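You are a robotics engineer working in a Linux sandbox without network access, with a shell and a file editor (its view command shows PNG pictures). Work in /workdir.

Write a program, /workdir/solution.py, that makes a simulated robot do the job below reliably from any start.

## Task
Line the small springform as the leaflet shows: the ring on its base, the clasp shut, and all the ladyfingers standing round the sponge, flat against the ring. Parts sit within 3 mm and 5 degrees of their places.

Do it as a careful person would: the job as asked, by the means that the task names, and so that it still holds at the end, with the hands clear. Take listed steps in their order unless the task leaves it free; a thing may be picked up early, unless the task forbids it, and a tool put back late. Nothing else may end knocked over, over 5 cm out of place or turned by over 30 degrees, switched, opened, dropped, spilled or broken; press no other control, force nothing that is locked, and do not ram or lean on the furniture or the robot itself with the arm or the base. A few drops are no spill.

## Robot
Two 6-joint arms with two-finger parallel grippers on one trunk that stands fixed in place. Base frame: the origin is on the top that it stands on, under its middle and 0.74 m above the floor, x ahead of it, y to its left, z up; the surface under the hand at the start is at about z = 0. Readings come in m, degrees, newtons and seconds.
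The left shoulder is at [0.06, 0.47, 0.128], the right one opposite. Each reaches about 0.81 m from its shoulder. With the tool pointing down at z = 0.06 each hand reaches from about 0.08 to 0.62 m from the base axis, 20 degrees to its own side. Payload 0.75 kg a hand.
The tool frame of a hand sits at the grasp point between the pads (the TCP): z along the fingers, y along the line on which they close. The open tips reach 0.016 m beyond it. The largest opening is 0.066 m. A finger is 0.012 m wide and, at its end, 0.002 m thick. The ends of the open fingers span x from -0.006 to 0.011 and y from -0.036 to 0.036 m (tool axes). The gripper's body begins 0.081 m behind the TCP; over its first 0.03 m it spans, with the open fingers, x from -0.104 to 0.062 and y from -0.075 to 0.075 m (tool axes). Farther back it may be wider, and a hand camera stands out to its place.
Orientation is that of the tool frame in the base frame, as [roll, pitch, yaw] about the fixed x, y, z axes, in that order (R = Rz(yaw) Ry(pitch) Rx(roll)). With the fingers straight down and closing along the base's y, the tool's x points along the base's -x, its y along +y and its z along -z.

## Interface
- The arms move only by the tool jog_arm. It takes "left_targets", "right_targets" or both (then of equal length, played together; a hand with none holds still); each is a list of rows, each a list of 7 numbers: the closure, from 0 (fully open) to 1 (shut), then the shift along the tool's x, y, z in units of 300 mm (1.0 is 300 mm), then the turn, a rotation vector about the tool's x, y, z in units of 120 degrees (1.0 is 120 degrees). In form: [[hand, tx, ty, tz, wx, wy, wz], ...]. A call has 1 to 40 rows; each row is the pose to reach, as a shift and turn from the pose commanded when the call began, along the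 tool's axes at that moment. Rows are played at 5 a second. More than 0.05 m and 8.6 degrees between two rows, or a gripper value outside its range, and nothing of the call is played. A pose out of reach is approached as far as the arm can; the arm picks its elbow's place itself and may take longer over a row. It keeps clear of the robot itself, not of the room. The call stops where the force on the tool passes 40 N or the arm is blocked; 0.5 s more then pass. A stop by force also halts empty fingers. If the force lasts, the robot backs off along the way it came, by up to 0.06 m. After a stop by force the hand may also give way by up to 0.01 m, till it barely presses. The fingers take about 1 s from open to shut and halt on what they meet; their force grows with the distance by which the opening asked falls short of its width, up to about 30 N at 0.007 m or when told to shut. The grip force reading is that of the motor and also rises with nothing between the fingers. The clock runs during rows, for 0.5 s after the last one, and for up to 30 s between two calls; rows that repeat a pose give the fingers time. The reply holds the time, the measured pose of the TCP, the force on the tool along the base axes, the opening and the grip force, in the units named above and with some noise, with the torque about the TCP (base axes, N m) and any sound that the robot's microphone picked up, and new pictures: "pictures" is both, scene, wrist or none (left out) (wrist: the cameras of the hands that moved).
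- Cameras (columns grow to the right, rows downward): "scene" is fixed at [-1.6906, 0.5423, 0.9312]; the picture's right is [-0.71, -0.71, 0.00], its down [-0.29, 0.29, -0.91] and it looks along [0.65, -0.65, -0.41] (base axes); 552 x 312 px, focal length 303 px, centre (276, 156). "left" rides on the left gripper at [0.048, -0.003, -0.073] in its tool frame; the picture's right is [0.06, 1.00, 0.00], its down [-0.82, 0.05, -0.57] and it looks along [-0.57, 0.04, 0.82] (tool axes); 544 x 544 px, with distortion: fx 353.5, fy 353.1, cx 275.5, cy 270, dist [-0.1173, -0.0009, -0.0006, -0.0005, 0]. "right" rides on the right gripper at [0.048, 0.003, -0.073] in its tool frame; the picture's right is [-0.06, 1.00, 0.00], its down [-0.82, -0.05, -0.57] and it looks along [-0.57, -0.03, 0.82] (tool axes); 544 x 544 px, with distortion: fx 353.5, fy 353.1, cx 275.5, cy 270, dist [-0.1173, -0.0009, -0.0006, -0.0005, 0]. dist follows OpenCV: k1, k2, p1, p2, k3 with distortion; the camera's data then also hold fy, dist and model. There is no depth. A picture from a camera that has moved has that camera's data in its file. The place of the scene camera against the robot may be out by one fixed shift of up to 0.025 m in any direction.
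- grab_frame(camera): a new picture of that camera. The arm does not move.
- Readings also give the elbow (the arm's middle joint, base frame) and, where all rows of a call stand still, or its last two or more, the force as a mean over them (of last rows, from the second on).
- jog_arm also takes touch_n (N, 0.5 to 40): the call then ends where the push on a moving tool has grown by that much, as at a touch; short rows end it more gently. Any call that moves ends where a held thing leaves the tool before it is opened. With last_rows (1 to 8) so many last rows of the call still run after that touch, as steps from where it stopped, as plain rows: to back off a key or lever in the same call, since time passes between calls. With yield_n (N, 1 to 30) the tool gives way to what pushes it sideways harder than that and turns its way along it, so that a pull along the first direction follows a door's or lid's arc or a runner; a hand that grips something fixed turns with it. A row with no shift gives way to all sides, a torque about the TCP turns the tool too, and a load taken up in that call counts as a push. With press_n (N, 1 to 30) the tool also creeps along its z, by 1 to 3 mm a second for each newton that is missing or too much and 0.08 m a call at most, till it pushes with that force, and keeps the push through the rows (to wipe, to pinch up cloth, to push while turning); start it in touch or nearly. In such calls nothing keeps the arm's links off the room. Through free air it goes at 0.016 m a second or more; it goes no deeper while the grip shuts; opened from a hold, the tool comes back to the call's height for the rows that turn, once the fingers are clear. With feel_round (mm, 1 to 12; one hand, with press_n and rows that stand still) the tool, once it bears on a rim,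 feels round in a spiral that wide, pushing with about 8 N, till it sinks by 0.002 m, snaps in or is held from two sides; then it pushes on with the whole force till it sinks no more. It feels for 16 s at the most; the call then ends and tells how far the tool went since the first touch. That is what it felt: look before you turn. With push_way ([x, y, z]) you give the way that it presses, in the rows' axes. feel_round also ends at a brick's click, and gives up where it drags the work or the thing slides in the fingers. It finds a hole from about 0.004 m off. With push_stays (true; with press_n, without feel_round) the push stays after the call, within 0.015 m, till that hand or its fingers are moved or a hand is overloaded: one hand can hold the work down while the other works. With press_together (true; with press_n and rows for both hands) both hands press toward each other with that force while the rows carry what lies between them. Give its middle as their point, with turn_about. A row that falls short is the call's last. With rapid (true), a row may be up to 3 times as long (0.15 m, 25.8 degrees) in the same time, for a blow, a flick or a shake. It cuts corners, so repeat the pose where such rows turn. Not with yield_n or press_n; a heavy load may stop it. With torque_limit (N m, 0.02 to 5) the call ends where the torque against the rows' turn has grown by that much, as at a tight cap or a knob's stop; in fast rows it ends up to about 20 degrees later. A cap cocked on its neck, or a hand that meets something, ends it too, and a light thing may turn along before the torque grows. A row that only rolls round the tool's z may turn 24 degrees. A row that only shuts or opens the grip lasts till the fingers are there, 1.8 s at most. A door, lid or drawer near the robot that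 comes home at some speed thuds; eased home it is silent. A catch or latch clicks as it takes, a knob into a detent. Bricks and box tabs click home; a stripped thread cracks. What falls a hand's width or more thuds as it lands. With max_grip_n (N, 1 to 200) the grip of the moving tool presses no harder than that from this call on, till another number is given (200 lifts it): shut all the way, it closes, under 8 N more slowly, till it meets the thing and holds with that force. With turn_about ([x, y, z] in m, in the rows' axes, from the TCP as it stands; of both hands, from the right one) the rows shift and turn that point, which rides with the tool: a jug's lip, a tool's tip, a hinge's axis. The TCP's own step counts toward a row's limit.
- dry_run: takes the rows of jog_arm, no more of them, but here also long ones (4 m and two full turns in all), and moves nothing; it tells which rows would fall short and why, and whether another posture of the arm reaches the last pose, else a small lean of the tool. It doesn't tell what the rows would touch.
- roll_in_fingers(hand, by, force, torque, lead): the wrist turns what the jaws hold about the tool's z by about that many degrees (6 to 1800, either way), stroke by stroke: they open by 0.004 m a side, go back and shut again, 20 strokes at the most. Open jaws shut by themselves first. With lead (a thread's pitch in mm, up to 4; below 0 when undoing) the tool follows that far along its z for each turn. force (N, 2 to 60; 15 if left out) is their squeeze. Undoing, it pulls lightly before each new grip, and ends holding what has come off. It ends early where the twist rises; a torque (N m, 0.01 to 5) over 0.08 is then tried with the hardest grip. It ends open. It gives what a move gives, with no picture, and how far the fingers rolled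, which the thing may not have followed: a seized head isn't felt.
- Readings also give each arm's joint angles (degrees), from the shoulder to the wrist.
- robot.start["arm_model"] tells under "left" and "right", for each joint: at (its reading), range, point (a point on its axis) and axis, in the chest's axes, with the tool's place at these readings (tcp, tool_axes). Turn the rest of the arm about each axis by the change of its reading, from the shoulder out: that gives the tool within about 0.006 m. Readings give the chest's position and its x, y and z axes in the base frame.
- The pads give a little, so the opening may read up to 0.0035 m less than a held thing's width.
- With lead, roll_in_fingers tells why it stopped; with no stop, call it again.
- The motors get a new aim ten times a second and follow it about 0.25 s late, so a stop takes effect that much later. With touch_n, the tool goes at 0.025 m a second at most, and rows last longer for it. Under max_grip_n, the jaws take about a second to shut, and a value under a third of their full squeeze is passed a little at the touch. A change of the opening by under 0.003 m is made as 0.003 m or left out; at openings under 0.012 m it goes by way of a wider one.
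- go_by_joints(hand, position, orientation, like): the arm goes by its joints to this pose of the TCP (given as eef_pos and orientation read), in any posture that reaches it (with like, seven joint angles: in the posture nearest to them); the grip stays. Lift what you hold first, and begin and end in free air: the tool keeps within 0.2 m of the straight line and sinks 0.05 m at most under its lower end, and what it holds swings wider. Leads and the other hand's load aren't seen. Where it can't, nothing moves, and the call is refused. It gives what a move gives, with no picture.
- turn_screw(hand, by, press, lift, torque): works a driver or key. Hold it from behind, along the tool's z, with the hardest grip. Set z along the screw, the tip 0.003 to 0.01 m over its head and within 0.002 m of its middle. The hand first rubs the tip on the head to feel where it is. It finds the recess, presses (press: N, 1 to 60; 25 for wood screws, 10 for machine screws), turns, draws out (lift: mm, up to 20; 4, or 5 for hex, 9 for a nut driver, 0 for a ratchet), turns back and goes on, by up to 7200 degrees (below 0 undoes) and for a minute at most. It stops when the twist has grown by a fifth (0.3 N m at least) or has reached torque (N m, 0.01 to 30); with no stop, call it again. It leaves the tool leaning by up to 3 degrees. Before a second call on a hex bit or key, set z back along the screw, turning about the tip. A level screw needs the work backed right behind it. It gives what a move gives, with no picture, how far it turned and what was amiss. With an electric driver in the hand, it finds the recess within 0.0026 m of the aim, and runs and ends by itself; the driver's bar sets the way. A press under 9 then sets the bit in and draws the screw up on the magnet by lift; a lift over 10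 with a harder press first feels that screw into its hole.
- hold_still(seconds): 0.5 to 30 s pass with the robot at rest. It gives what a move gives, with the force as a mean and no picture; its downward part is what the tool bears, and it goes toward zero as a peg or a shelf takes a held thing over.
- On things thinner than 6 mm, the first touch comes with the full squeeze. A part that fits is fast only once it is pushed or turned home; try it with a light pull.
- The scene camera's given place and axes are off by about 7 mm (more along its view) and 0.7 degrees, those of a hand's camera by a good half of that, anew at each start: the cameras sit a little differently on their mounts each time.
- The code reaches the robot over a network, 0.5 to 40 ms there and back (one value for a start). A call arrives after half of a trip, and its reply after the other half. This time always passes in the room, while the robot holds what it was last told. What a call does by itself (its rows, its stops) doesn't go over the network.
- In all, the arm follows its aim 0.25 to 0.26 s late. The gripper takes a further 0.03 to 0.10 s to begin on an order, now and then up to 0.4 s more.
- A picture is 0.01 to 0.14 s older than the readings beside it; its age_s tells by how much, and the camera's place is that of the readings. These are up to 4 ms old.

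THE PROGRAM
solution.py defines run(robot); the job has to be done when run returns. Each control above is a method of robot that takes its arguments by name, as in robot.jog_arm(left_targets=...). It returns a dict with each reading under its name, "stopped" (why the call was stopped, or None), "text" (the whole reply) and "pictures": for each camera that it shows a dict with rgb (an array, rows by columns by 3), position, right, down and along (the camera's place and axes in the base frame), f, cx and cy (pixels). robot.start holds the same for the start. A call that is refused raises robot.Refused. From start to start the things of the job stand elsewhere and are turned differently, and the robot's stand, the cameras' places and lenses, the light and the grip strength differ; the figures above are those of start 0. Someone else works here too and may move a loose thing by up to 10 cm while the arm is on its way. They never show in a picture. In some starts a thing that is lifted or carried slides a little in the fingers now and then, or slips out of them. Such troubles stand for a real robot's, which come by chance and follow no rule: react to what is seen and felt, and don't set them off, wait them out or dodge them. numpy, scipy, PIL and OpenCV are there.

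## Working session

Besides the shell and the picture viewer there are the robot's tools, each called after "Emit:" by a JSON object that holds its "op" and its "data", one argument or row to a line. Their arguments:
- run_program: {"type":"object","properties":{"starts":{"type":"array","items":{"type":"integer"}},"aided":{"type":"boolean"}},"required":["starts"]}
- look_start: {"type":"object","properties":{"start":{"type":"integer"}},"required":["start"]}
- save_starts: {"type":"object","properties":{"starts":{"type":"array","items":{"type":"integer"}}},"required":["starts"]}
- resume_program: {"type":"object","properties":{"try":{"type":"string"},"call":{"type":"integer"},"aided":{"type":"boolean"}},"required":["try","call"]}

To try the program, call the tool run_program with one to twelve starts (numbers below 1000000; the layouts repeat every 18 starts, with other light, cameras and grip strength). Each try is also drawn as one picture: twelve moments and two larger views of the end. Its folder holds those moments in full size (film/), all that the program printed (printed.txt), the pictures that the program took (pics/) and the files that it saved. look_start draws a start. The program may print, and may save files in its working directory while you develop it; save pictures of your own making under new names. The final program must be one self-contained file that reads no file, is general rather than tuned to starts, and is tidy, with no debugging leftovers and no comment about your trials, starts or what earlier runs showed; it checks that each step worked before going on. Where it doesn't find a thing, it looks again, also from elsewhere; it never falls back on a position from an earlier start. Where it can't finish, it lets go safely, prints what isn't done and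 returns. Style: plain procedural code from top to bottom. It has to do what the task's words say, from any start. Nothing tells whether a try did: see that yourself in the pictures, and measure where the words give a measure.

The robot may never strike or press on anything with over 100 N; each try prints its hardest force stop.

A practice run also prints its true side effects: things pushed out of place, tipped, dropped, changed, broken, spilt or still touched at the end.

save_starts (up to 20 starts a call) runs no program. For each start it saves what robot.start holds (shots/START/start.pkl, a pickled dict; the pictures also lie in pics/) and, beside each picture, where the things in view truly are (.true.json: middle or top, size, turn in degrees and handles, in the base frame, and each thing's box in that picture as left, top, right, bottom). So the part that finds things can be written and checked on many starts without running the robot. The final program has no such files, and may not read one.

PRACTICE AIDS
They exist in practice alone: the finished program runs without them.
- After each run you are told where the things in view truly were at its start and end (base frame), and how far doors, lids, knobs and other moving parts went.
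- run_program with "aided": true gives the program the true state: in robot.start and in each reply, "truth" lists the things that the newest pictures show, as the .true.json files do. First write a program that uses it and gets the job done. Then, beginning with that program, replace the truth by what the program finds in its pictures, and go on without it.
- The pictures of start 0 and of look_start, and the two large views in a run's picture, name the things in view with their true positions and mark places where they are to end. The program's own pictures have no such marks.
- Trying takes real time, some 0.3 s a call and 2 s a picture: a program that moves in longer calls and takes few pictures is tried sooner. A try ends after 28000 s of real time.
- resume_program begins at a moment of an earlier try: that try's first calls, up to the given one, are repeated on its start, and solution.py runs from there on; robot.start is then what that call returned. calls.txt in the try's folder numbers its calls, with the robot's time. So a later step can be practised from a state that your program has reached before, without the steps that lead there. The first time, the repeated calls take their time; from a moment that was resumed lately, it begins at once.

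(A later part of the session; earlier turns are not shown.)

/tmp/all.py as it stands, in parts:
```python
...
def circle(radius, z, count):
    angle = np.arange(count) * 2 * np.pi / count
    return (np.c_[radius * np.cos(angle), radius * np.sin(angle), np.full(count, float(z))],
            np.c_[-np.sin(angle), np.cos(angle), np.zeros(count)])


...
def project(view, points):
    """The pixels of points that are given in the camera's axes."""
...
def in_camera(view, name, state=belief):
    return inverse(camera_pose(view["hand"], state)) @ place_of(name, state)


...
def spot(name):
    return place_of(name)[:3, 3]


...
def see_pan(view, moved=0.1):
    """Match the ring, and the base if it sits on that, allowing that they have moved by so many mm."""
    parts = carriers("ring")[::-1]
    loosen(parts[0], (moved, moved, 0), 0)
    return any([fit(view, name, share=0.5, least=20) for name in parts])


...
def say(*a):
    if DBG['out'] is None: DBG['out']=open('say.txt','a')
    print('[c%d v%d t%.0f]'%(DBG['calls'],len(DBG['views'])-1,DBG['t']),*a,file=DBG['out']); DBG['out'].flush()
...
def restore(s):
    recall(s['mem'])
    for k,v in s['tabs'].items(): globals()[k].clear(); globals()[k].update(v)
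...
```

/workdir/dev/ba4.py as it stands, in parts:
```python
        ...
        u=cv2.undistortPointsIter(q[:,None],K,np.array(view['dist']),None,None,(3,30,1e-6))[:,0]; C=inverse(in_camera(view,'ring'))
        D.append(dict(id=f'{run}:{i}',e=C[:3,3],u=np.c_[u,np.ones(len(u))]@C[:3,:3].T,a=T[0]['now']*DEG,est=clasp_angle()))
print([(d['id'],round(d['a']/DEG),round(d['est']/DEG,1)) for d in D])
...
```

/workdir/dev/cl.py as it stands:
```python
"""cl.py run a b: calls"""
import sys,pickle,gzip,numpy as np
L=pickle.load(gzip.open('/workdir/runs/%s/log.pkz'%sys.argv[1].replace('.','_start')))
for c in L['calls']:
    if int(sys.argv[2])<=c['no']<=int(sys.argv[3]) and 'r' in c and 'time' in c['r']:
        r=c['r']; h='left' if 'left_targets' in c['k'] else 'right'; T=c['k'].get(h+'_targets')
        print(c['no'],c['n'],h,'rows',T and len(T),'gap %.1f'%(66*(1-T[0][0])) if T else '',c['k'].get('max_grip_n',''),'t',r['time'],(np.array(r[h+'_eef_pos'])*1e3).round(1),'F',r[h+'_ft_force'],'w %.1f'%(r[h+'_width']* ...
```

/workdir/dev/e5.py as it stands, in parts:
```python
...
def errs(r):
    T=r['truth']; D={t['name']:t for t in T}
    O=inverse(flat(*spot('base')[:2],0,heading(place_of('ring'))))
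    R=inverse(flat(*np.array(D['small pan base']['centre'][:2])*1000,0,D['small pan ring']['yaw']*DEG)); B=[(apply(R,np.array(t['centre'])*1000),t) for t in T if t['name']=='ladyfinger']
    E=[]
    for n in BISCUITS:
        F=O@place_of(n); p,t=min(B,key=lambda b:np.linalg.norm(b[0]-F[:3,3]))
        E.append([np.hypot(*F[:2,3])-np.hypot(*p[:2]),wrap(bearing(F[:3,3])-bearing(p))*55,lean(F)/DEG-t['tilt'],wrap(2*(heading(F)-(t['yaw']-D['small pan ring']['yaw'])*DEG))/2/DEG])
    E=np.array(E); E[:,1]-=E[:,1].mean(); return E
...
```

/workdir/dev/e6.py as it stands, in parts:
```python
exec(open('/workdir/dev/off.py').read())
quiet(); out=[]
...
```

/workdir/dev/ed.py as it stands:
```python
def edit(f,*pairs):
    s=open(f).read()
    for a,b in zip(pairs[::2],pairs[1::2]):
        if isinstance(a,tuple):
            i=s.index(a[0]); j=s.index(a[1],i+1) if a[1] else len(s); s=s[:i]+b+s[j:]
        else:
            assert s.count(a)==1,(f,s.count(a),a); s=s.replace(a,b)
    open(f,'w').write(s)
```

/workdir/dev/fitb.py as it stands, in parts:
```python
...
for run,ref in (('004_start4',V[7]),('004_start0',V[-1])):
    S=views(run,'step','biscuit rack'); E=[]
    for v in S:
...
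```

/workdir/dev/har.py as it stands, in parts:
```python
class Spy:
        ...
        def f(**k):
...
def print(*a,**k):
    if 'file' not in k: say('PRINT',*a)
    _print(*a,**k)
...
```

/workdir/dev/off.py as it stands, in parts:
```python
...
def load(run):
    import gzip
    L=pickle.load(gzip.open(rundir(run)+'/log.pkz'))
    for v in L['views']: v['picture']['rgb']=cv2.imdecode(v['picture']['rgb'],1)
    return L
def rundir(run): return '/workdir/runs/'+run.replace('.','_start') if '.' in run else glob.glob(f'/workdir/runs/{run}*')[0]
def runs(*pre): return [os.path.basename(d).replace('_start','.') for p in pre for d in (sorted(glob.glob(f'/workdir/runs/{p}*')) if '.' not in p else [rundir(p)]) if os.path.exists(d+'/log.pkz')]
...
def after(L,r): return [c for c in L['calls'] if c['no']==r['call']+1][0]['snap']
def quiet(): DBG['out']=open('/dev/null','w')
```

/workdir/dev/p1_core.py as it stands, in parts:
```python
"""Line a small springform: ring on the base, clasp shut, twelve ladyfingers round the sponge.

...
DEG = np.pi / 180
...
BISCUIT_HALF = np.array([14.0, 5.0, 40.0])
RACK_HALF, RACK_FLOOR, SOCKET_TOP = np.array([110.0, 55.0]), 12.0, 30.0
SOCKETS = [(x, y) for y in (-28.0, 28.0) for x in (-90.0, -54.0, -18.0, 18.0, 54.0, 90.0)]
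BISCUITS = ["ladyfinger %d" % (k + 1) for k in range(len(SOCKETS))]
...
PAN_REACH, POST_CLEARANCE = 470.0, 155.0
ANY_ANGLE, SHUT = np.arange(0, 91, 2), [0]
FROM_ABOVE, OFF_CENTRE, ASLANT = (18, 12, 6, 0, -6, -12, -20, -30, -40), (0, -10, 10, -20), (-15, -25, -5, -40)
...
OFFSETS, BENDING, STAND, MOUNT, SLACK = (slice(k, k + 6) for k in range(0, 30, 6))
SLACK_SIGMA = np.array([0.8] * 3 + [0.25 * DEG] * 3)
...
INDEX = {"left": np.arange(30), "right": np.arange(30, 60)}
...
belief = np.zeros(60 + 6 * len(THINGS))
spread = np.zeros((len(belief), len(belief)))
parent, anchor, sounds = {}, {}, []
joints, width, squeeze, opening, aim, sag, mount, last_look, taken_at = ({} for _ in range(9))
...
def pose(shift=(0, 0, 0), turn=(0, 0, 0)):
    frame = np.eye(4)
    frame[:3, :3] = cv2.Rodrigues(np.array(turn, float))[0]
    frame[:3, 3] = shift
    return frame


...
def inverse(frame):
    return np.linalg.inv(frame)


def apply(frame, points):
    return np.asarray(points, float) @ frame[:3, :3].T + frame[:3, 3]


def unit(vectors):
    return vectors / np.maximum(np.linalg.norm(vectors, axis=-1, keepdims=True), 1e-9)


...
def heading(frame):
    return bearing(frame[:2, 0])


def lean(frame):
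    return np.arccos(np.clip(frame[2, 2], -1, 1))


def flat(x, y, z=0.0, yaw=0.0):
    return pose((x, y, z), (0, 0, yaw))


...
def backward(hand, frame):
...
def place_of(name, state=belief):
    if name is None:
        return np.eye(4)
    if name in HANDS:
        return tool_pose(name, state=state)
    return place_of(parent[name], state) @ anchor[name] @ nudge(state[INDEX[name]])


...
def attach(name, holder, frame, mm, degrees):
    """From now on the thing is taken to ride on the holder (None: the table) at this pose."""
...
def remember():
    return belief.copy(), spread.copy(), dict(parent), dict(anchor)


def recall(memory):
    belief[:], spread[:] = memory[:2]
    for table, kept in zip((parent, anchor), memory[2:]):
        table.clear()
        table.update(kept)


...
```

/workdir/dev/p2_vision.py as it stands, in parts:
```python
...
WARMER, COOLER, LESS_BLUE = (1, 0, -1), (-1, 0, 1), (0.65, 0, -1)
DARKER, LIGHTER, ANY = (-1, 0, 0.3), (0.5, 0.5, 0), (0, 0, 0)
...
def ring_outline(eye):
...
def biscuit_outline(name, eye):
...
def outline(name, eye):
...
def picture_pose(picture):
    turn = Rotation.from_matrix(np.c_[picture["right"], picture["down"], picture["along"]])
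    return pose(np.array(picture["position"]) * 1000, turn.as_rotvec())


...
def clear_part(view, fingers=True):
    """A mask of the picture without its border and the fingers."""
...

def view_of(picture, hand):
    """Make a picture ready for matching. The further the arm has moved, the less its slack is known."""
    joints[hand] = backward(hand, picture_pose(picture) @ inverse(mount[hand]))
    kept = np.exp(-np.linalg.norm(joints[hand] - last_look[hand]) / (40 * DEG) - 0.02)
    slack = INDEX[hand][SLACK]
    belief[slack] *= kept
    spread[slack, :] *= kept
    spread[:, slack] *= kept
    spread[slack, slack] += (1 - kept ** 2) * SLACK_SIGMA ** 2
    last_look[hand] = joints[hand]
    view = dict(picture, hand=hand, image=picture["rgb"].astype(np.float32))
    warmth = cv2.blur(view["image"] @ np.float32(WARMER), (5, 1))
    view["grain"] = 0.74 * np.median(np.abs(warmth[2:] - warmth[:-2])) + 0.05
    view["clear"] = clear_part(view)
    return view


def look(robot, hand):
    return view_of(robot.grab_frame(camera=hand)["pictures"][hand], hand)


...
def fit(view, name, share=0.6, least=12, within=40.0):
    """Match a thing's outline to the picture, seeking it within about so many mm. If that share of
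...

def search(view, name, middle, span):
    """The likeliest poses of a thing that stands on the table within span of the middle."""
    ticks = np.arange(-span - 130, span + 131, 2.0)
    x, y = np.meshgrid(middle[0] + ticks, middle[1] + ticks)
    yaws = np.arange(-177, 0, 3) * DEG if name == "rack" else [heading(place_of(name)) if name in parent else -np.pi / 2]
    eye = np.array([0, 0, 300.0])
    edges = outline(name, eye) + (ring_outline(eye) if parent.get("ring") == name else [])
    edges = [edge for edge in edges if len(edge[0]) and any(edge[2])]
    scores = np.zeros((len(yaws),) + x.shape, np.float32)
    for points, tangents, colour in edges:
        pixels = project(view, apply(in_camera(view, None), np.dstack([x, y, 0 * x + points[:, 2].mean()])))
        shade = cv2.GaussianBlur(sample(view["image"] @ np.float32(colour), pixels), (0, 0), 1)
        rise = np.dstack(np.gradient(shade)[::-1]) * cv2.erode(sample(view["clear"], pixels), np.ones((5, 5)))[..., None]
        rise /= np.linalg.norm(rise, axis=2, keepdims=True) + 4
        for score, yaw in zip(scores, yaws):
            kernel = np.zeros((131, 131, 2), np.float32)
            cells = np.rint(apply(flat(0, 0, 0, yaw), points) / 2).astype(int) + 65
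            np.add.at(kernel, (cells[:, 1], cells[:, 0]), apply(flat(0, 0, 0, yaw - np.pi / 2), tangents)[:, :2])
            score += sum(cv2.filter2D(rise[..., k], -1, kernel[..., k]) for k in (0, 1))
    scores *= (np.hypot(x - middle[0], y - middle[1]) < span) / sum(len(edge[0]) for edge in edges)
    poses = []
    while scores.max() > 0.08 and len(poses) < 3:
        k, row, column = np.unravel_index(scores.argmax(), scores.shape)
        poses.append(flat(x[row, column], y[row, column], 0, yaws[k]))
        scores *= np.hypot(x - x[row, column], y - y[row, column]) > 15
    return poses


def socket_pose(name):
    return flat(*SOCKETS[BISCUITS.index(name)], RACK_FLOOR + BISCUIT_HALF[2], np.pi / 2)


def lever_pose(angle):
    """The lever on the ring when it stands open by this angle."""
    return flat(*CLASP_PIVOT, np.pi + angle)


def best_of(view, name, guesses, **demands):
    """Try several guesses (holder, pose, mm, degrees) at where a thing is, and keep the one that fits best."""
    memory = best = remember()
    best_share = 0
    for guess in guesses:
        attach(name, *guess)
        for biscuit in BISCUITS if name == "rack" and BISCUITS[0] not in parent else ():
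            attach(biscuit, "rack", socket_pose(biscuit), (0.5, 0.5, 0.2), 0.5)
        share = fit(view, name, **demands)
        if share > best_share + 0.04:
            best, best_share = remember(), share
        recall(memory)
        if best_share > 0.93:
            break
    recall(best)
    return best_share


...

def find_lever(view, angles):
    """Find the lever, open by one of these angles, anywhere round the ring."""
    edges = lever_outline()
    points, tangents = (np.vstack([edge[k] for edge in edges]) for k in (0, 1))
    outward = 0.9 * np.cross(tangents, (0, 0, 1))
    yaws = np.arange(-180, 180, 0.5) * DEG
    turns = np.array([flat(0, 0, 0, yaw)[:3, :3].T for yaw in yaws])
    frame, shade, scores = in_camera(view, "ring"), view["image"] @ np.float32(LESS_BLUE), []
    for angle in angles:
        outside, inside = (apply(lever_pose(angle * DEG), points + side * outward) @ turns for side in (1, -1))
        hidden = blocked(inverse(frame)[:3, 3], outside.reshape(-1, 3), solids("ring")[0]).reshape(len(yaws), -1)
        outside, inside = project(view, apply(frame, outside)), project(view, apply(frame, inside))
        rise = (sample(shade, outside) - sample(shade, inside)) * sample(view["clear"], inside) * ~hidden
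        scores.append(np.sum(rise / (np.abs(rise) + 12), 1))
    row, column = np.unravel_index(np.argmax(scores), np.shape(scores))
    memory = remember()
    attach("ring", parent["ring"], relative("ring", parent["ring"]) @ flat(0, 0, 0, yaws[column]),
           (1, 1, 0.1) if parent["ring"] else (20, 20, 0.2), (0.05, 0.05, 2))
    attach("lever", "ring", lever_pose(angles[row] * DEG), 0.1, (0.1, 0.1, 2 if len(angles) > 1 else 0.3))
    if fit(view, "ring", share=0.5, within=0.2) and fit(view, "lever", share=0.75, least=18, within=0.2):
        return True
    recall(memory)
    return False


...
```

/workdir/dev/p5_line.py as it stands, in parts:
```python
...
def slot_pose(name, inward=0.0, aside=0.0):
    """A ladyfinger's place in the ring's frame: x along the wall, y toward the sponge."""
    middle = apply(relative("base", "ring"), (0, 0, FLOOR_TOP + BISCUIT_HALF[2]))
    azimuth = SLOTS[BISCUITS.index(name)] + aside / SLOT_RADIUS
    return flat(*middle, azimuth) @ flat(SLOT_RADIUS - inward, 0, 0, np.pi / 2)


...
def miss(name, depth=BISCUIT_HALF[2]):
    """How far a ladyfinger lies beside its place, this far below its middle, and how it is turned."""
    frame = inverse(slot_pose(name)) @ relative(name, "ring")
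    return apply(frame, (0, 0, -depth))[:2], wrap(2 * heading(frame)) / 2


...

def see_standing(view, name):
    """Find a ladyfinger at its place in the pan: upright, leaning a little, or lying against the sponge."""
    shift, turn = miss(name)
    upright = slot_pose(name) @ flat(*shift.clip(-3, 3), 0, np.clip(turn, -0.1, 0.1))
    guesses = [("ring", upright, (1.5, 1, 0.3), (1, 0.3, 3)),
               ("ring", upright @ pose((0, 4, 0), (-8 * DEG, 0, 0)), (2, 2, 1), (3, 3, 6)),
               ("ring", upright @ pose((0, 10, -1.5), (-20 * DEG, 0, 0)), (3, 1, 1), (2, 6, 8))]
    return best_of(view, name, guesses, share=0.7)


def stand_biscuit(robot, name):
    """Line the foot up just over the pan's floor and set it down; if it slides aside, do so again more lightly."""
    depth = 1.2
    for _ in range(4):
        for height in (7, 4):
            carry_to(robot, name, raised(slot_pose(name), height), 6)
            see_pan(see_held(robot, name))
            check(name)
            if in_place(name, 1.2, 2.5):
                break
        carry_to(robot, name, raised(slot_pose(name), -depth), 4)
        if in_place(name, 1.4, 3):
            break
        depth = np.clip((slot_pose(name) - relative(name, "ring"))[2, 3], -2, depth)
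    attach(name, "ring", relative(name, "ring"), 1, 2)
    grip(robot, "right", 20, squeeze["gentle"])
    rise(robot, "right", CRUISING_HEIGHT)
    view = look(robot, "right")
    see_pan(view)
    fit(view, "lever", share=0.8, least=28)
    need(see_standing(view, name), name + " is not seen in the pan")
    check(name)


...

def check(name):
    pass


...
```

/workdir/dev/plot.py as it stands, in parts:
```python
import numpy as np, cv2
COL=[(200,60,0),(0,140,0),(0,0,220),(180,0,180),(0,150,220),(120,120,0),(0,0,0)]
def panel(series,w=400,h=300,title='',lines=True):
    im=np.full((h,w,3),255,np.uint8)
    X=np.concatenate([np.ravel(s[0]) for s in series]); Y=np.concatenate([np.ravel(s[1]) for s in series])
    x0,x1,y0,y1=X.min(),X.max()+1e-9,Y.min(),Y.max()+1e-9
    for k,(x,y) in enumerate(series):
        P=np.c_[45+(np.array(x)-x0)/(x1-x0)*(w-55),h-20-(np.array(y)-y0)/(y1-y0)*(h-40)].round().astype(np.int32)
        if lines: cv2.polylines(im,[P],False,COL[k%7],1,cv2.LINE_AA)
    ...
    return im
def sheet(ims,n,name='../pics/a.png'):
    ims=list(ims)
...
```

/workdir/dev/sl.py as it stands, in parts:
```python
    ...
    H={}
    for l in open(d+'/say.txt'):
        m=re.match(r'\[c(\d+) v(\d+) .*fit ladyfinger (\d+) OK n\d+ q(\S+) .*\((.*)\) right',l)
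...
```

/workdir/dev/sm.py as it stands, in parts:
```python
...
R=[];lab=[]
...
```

```bash
cd /workdir/dev; python3 cl.py 031.25 279 283; python3 cl.py 031.33 281 286;  python3 sm.py 3 0.9 400 031.25:97 031.32:95 031.33:93 031.25:89 031.32:84 031.33:91 nomarks
```

```text
280 jog_arm right rows 4 gap 26.0  t 381.6 [ 302.3 -261.5  113. ] F [-0.9, 0.3, 3.2] w 26.8 0.2 ["right joints allow a turn about the tool's z of: [110.0, -23"]
282 jog_arm right rows 4 gap 20.0  t 383.0 [ 303.7 -263.2   91. ] F [0.9, -0.2, 3.3] w 21.6 0.0 ["right joints allow a turn about the tool's z of: [110.0, -23", 'heard: crash']
283 jog_arm right rows 1 gap 11.0 200.0 t 383.9 [ 303.4 -263.1   90.1] F [1.0, 0.5, 3.2] w 10.6 0.0 ["right joints allow a turn about the tool's z of: [110.0, -23"]
282 jog_arm right rows 4 gap 26.0  t 376.4 [ 344.  -312.9  109.3] F [0.3, 0.9, 3.3] w 27.7 0.0 ["right joints allow a turn about the tool's z of: [140.0, -20"]
284 jog_arm right rows 4 gap 20.0  t 378.3 [ 344.6 -315.9   87.8] F [1.5, 0.8, 4.0] w 19.4 0.0 ["right joints allow a turn about the tool's z of: [140.0, -20", 'heard: crash']
285 jog_arm right rows 1 gap 11.0 200.0 t 379.2 [ 344.1 -315.8   87.3] F [0.5, -0.5, 2.8] w 11.5 0.1 ["right joints allow a turn about the tool's z of: [140.0, -20"]
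286 jog_arm right rows 2 gap 0.0 7.05 t 380.3 [ 344.3 -316.3   87.3] F [-1.2, -0.9, 2.1] w 9.4 6.2 ["right joints allow a turn about the tool's z of: [140.0, -20"]
```

View /workdir/pics/a.png

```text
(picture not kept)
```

```bash
cd /workdir/dev; cat > e.py <<'E'
from ed import edit
edit('p2_vision.py',
('def view_of','def look('),'''def return_to(view, fading=0.0):
    """Take the arm to stand as it did for this picture. The further it has moved, the less its slack is known."""
    hand = view["hand"]
    joints[hand] = backward(hand, picture_pose(view) @ inverse(mount[hand]))
    kept = np.exp(-np.linalg.norm(joints[hand] - last_look[hand]) / (40 * DEG) - fading)
    slack = INDEX[hand][SLACK]
    belief[slack] *= kept
    spread[slack, :] *= kept
    spread[:, slack] *= kept
    spread[slack, slack] += (1 - kept ** 2) * SLACK_SIGMA ** 2
    last_look[hand] = joints[hand]
    return view


def view_of(picture, hand):
    """Make a picture ready for matching."""
    view = return_to(dict(picture, hand=hand, image=picture["rgb"].astype(np.float32)), 0.02)
    warmth = cv2.blur(view["image"] @ np.float32(WARMER), (5, 1))
    view["grain"] = 0.74 * np.median(np.abs(warmth[2:] - warmth[:-2])) + 0.05
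    view["clear"] = clear_part(view)
    return view


''',
('def search','    scores = np.zeros((len(yaws)'),'''def search(view, edges, yaws, middle, span):
    """The likeliest poses on the table, within span of the middle, of an outline as seen from above."""
    ticks = np.arange(-span - 130, span + 131, 2.0)
    x, y = np.meshgrid(middle[0] + ticks, middle[1] + ticks)
    edges = [edge for edge in edges if len(edge[0]) and any(edge[2])]
''',
('def socket_pose','def lever_pose'),'''def socket_pose(socket, slant=0.0):
    """A ladyfinger in a socket of the rack, leaning by this angle."""
    return flat(*socket, RACK_FLOOR + 10, np.pi / 2) @ pose(turn=(slant, 0, 0)) @ flat(0, 0, BISCUIT_HALF[2] - 10)


''',
('def best_of','def find_lever'),'''def best_of(views, name, guesses, **demands):
    """Try several guesses (holder, pose, mm, degrees) at where a thing is, and keep the one that fits best."""
    memory = best = remember()
    best_share = 0
    for guess in guesses:
        attach(name, *guess)
        for biscuit, socket in zip(BISCUITS, SOCKETS) if name == "rack" and BISCUITS[0] not in parent else ():
            attach(biscuit, "rack", socket_pose(socket), (0.5, 0.5, 0.2), 0.5)
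        share = np.mean([fit(return_to(view), name, **demands) for view in views])
        if share > best_share + 0.04:
            best, best_share = remember(), share
        recall(memory)
        if best_share > 0.93:
            break
    recall(best)
    return best_share


def find_in(view, name, middle, span):
    """Find the base, the ring or the rack anew in this picture."""
    yaws = np.arange(-177, 0, 3) * DEG if name == "rack" else [heading(place_of(name)) if name in parent else -np.pi / 2]
    edges = outline(name, OVERHEAD) + (ring_outline(OVERHEAD) if parent.get("ring") == name else [])
    guesses = [(None, frame, (40, 40, 0.2), (0.05, 0.05, 10)) for frame in search(view, edges, yaws, middle, span)]
    return best_of([view], name, guesses, least=60, within=3)


''')
edit('p1_core.py','ANY_ANGLE, SHUT =','OVERHEAD = np.array([0, 0, 300.0])\nANY_ANGLE, SHUT =')
edit('p5_line.py',
('def see_standing','def stand_biscuit'),'''def slot_guesses(name):
    """A ladyfinger at its place in the pan: upright, leaning a little, or lying against the sponge."""
    shift, turn = miss(name)
    upright = slot_pose(name) @ flat(*shift.clip(-3, 3), 0, np.clip(turn, -0.1, 0.1))
    return [("ring", upright, (1.5, 1, 0.3), (1, 0.3, 3)),
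            ("ring", upright @ pose((0, 4, 0), (-8 * DEG, 0, 0)), (2, 2, 1), (3, 3, 6)),
            ("ring", upright @ pose((0, 10, -1.5), (-20 * DEG, 0, 0)), (3, 1, 1), (2, 6, 8))]


def see_standing(view, name):
    return best_of([view], name, slot_guesses(name), share=0.7)


''',
'def check(name)','''def socket_guesses(socket):
    """A ladyfinger in a socket: upright or leaning either way."""
    return [("rack", socket_pose(socket, slant * DEG), (1, 1, 0.3), (3, 2, 3) if slant else (0.5, 0.5, 2))
            for slant in (0, 16, -16, 8, -8)]


def lying_guesses(view, name, middle):
    """What looks from above like a ladyfinger that lies flat or aslant, on the table or on something."""
    guesses = []
    for height, slope in ((5, 0), (35, 0), (20, 20), (50, 28), (35, 55)):
        rest = pose((0, 0, height), ((90 - slope) * DEG, 0, 0))
        points, tangents, _ = biscuit_outline(name, apply(inverse(rest), OVERHEAD))[0]
        edges = [(apply(rest, points), unit(tangents @ rest[:3, :3].T * (1, 1, 0)), DARKER)]
        for frame in search(view, edges, np.arange(0, 180, 5) * DEG, middle, 130):
            guesses += [(None, frame @ flat(0, 0, 0, yaw) @ rest, 6, (10, 4, 8)) for yaw in (0, np.pi)[:1 + (slope > 0)]]
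    return guesses


def check(name)''')
E
python3 e.py
cat > e7.py <<'E'
exec(open('/workdir/dev/off.py').read())
import re
quiet(); R=[]
for run in runs(*sys.argv[1:]):
    L=load(run); V=L['views']; known=[]
    for l in open(rundir(run)+'/say.txt'):
        m=re.search(r' v(\d+) .*FELL (ladyfinger \d+) stage (\d) from \[(.*?)\]',l)
        if not m: continue
        i=int(m[1]); name=m[2]; p=np.array(m[4].split(),float); t0=time.time()
        restore(after(L,V[i-2])); attach(name,None,flat(*p),1,1)
        for n,F in known: attach(n,None,F,1,1)
        views=[view_of(V[i-2]['picture'],'right')]; G=lying_guesses(views[0],name,p)
        for r in V[i-1:i+1]: views.append(view_of(r['picture'],'right')); see_pan(views[-1],1); fit(views[-1],'rack')
        q=best_of(views,name,socket_guesses(SOCKETS[BISCUITS.index(name)])+slot_guesses(name)+G,share=0.7,least=20)
        F=place_of(name); T=[t for t in V[i-2]['truth'] if t['name']=='ladyfinger']; D={t['name']:t for r in V[i-2:i+1] for t in r['truth']}
        off=np.mean([np.array(D[a]['centre'])*(1000,1000,0)-spot(b) for a,b in (('small pan base','base'),('biscuit rack','rack')) if a in D],0)
        t=min(T,key=lambda t:np.linalg.norm(np.array(t['centre'])*1000-off-F[:3,3]))
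        print(run,i,name[11:],'st',m[3],'q %.2f'%q,parent[name],'z %.0f lean %.0f'%(F[2,3],lean(F)/DEG),'true',t['centre'][2],t['tilt'],'err',(np.array(t['centre'])*1000-off-F[:3,3]).round(),'roll %.0f'%(np.arcsin(F[2,0])/DEG),'dist %.0f'%np.linalg.norm((F[:3,3]-p)[:2]),'%.0fs'%(time.time()-t0))
        if q>0.45: known.append((name,F))
E
python3 e7.py 031
```

```text
031.25 41 1 st 0 q 0.95 rack z 51 lean 16 true 0.051 15 err [-2.  2.  0.] roll 2 dist 7 3s
031.25 47 2 st 1 q 0.94 None z 0 lean 91 true 0.005 90 err [ 0. -1.  5.] roll 12 dist 36 3s
031.25 53 3 st 2 q 0.61 None z 4 lean 86 true 0.005 90 err [ 2. -1.  1.] roll -0 dist 58 6s
031.25 58 4 st 0 q 0.96 rack z 52 lean 0 true 0.052 0 err [-0.  1.  0.] roll 0 dist 2 2s
031.25 64 5 st 1 q 0.94 None z 2 lean 88 true 0.005 90 err [1. 2. 3.] roll 2 dist 88 3s
031.25 70 7 st 0 q 0.94 rack z 52 lean 0 true 0.052 0 err [-0.  1.  0.] roll 0 dist 2 2s
031.25 76 8 st 1 q 0.78 None z 42 lean 59 true 0.046 109 err [-0.  0.  4.] roll 12 dist 41 5s
031.25 82 9 st 2 q 0.80 None z 46 lean 65 true 0.051 64 err [ 1. -1.  5.] roll 10 dist 26 5s
031.25 87 10 st 0 q 0.98 rack z 51 lean 15 true 0.051 15 err [-0.  1.  0.] roll 1 dist 9 2s
031.25 93 11 st 1 q 0.82 None z 7 lean 87 true 0.005 90 err [ 1.  1. -1.] roll -8 dist 71 5s
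031.25 99 12 st 2 q 0.85 None z 16 lean 91 true 0.005 90 err [  2.  -0. -11.] roll 7 dist 127 4s
031.32 34 1 st 0 q 0.99 rack z 51 lean 17 true 0.051 17 err [-1. -0.  0.] roll 6 dist 8 3s
031.32 40 2 st 1 q 0.00 None z 170 lean 0 true 0.04 14 err [  25.  -13. -130.] roll 0 dist 0 5s
031.32 46 3 st 2 q 0.27 ring z 49 lean 3 true 0.048 19 err [-7. -3. -1.] roll -0 dist 4 5s
031.32 51 4 st 0 q 1.00 rack z 51 lean 16 true 0.051 16 err [1. 1. 0.] roll -3 dist 8 2s
031.32 57 5 st 1 q 0.94 None z 3 lean 92 true 0.005 90 err [-1.  1.  2.] roll -4 dist 63 3s
031.32 63 6 st 2 q 0.89 None z 48 lean 62 true 0.051 62 err [ 1. -2.  3.] roll -3 dist 3 5s
031.32 68 7 st 0 q 0.95 rack z 51 lean 16 true 0.051 16 err [-0. -0.  0.] roll -1 dist 10 2s
031.32 74 8 st 1 q 0.96 None z -0 lean 88 true 0.005 90 err [-2. -2.  5.] roll -7 dist 43 3s
031.32 80 9 st 2 q 0.92 None z 48 lean 61 true 0.051 62 err [ 1. -2.  3.] roll -1 dist 4 4s
031.32 85 10 st 0 q 1.00 rack z 52 lean 0 true 0.052 0 err [-1.  1.  0.] roll 0 dist 3 2s
031.32 91 11 st 1 q 0.95 None z -0 lean 90 true 0.005 90 err [0. 1. 5.] roll 8 dist 68 3s
031.32 97 12 st 2 q 0.91 None z 48 lean 67 true 0.051 63 err [1. 0. 3.] roll -4 dist 90 4s
031.33 35 1 st 2 q 0.81 ring z 48 lean 19 true 0.048 20 err [2. 3. 0.] roll -3 dist 11 5s
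031.33 40 2 st 0 q 0.93 rack z 52 lean 0 true 0.052 0 err [-1. -3.  0.] roll -0 dist 1 2s
031.33 45 3 st 1 q 0.99 rack z 52 lean 0 true 0.052 0 err [-3. -2.  0.] roll -0 dist 2 2s
031.33 51 4 st 2 q 0.52 None z 49 lean 62 true 0.051 63 err [3. 1. 2.] roll -2 dist 1 5s
031.33 56 5 st 0 q 0.97 rack z 51 lean 16 true 0.051 17 err [-6. -2.  0.] roll -6 dist 8 2s
031.33 62 6 st 1 q 0.93 None z 0 lean 90 true 0.005 90 err [-3.  2.  5.] roll -1 dist 34 5s
031.33 67 7 st 2 q 0.24 ring z 50 lean 6 true 0.051 63 err [ 60. -35.   1.] roll -1 dist 2 5s
031.33 72 8 st 0 q 0.90 rack z 52 lean 0 true 0.052 1 err [-1. -6.  0.] roll 0 dist 1 5s
031.33 78 9 st 1 q 0.91 None z 5 lean 85 true 0.005 90 err [-2.  2. -0.] roll -7 dist 78 5s
031.33 84 10 st 2 q 0.59 None z 37 lean 71 true 0.024 120 err [  8.  -3. -13.] roll -1 dist 129 4s
031.33 89 11 st 0 q 0.99 rack z 51 lean 15 true 0.051 15 err [-8. -4.  0.] roll 2 dist 5 2s
031.33 95 12 st 1 q 0.83 None z 7 lean 76 true 0.012 103 err [-4.  1.  5.] roll 4 dist 87 4s
```

```bash
cd /workdir/dev; python3 - <<'E'
exec(open('/workdir/dev/off.py').read())
ims=[]
for run,I in (('031.32',(44,45,46)),('031.25',(51,52,53)),('031.33',(82,83,84,65,66,67))):
    V=load(run)['views']
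    for i in I:
        P=np.vstack([f['p'] for f in V[i]['fits'] if f['name']=='ring' and 'p' in f]); c=(P.min(0)+P.max(0))/2; S=250;k=1.1
        ims.append(cv2.warpAffine(V[i]['picture']['rgb'][:,:,::-1],np.array([[k,0,S/2-k*c[0]],[0,k,S/2-k*c[1]]]),(S,S),flags=cv2.INTER_CUBIC))
sheet(ims,6,'/workdir/pics/a.png')
E
```

```text
Traceback (most recent call last):
  File "<stdin>", line 6, in <module>
ValueError: need at least one array to concatenate
```

View /workdir/pics/a.png

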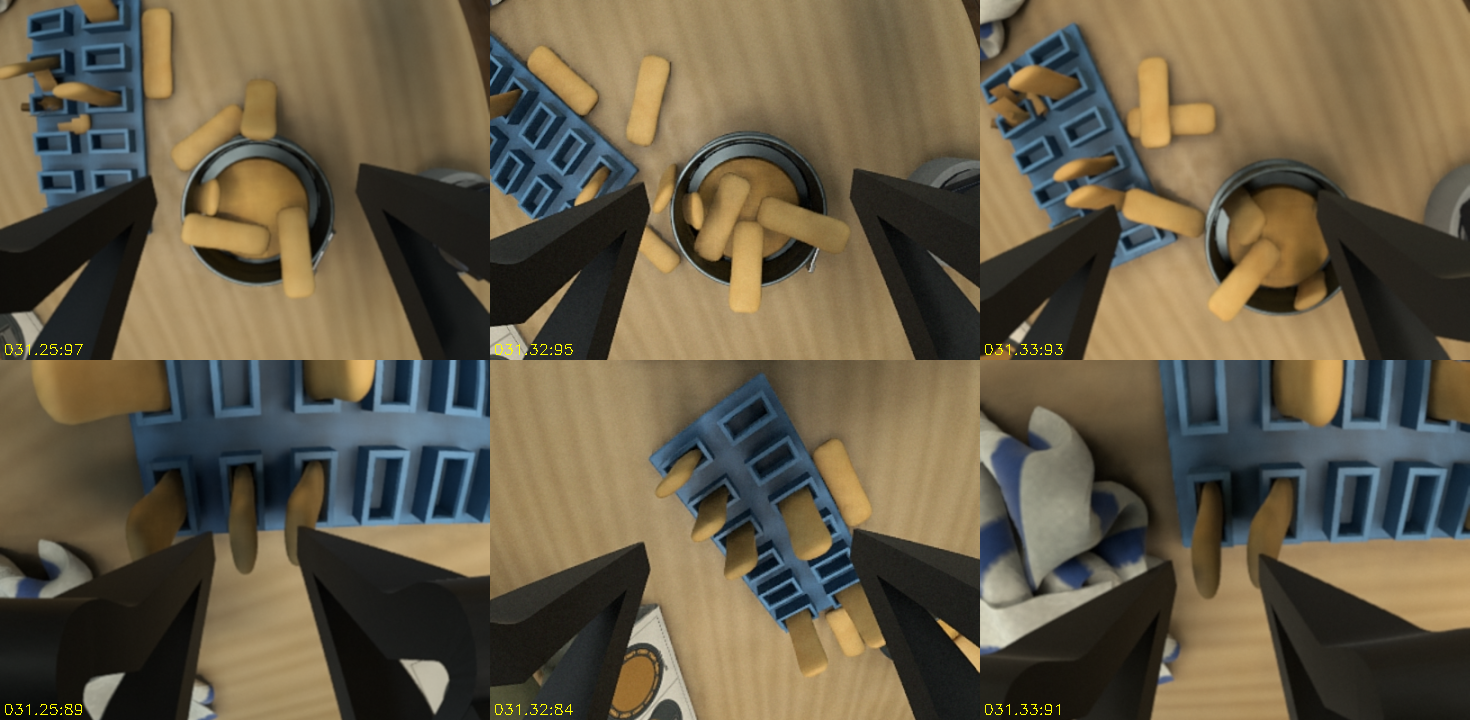

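```bash
cd /workdir/dev; cat > pc.py <<'E'
"""pc.py ncols size zoom thing run:i,j ...: crops round a thing"""
exec(open('/workdir/dev/off.py').read())
ims=[]; S=int(sys.argv[2]); k=float(sys.argv[3])
for a in sys.argv[5:]:
    run,I=a.split(':'); V=load(run)['views']
    for i in map(int,I.split(',')):
        restore(V[i]['snap']); v=dict(V[i]['picture'],hand=V[i]['hand']); c=project(v,in_camera(v,sys.argv[4].replace('L','ladyfinger '))[:3,3])
        M=np.array([[k,0,S/2-k*c[0]],[0,k,S/2-k*c[1]]]); im=cv2.warpAffine(V[i]['picture']['rgb'][:,:,::-1],M,(S,S),flags=cv2.INTER_CUBIC)
        for f in [f for f in V[i]['fits'] if f['name']==sys.argv[4].replace('L','ladyfinger ') and 'p' in f and sys.argv[4][0]=='L'][-1:]:
            for p,g in zip(f['p'],f['good']): cv2.circle(im,tuple(int(round(x)) for x in M@np.r_[p,1]),1,(0,255,0) if g else (0,0,255),-1)
        cv2.putText(im,f'{run}:{i}',(3,S-5),0,0.4,(0,255,255)); ims.append(im)
sheet(ims,int(sys.argv[1]),'/workdir/pics/a.png')
E
python3 pc.py 6 220 1.0 ring 031.32:44,45,46 031.25:51,52,53 031.33:82,83,84,65,66,67 && echo done
```

```text
done
```

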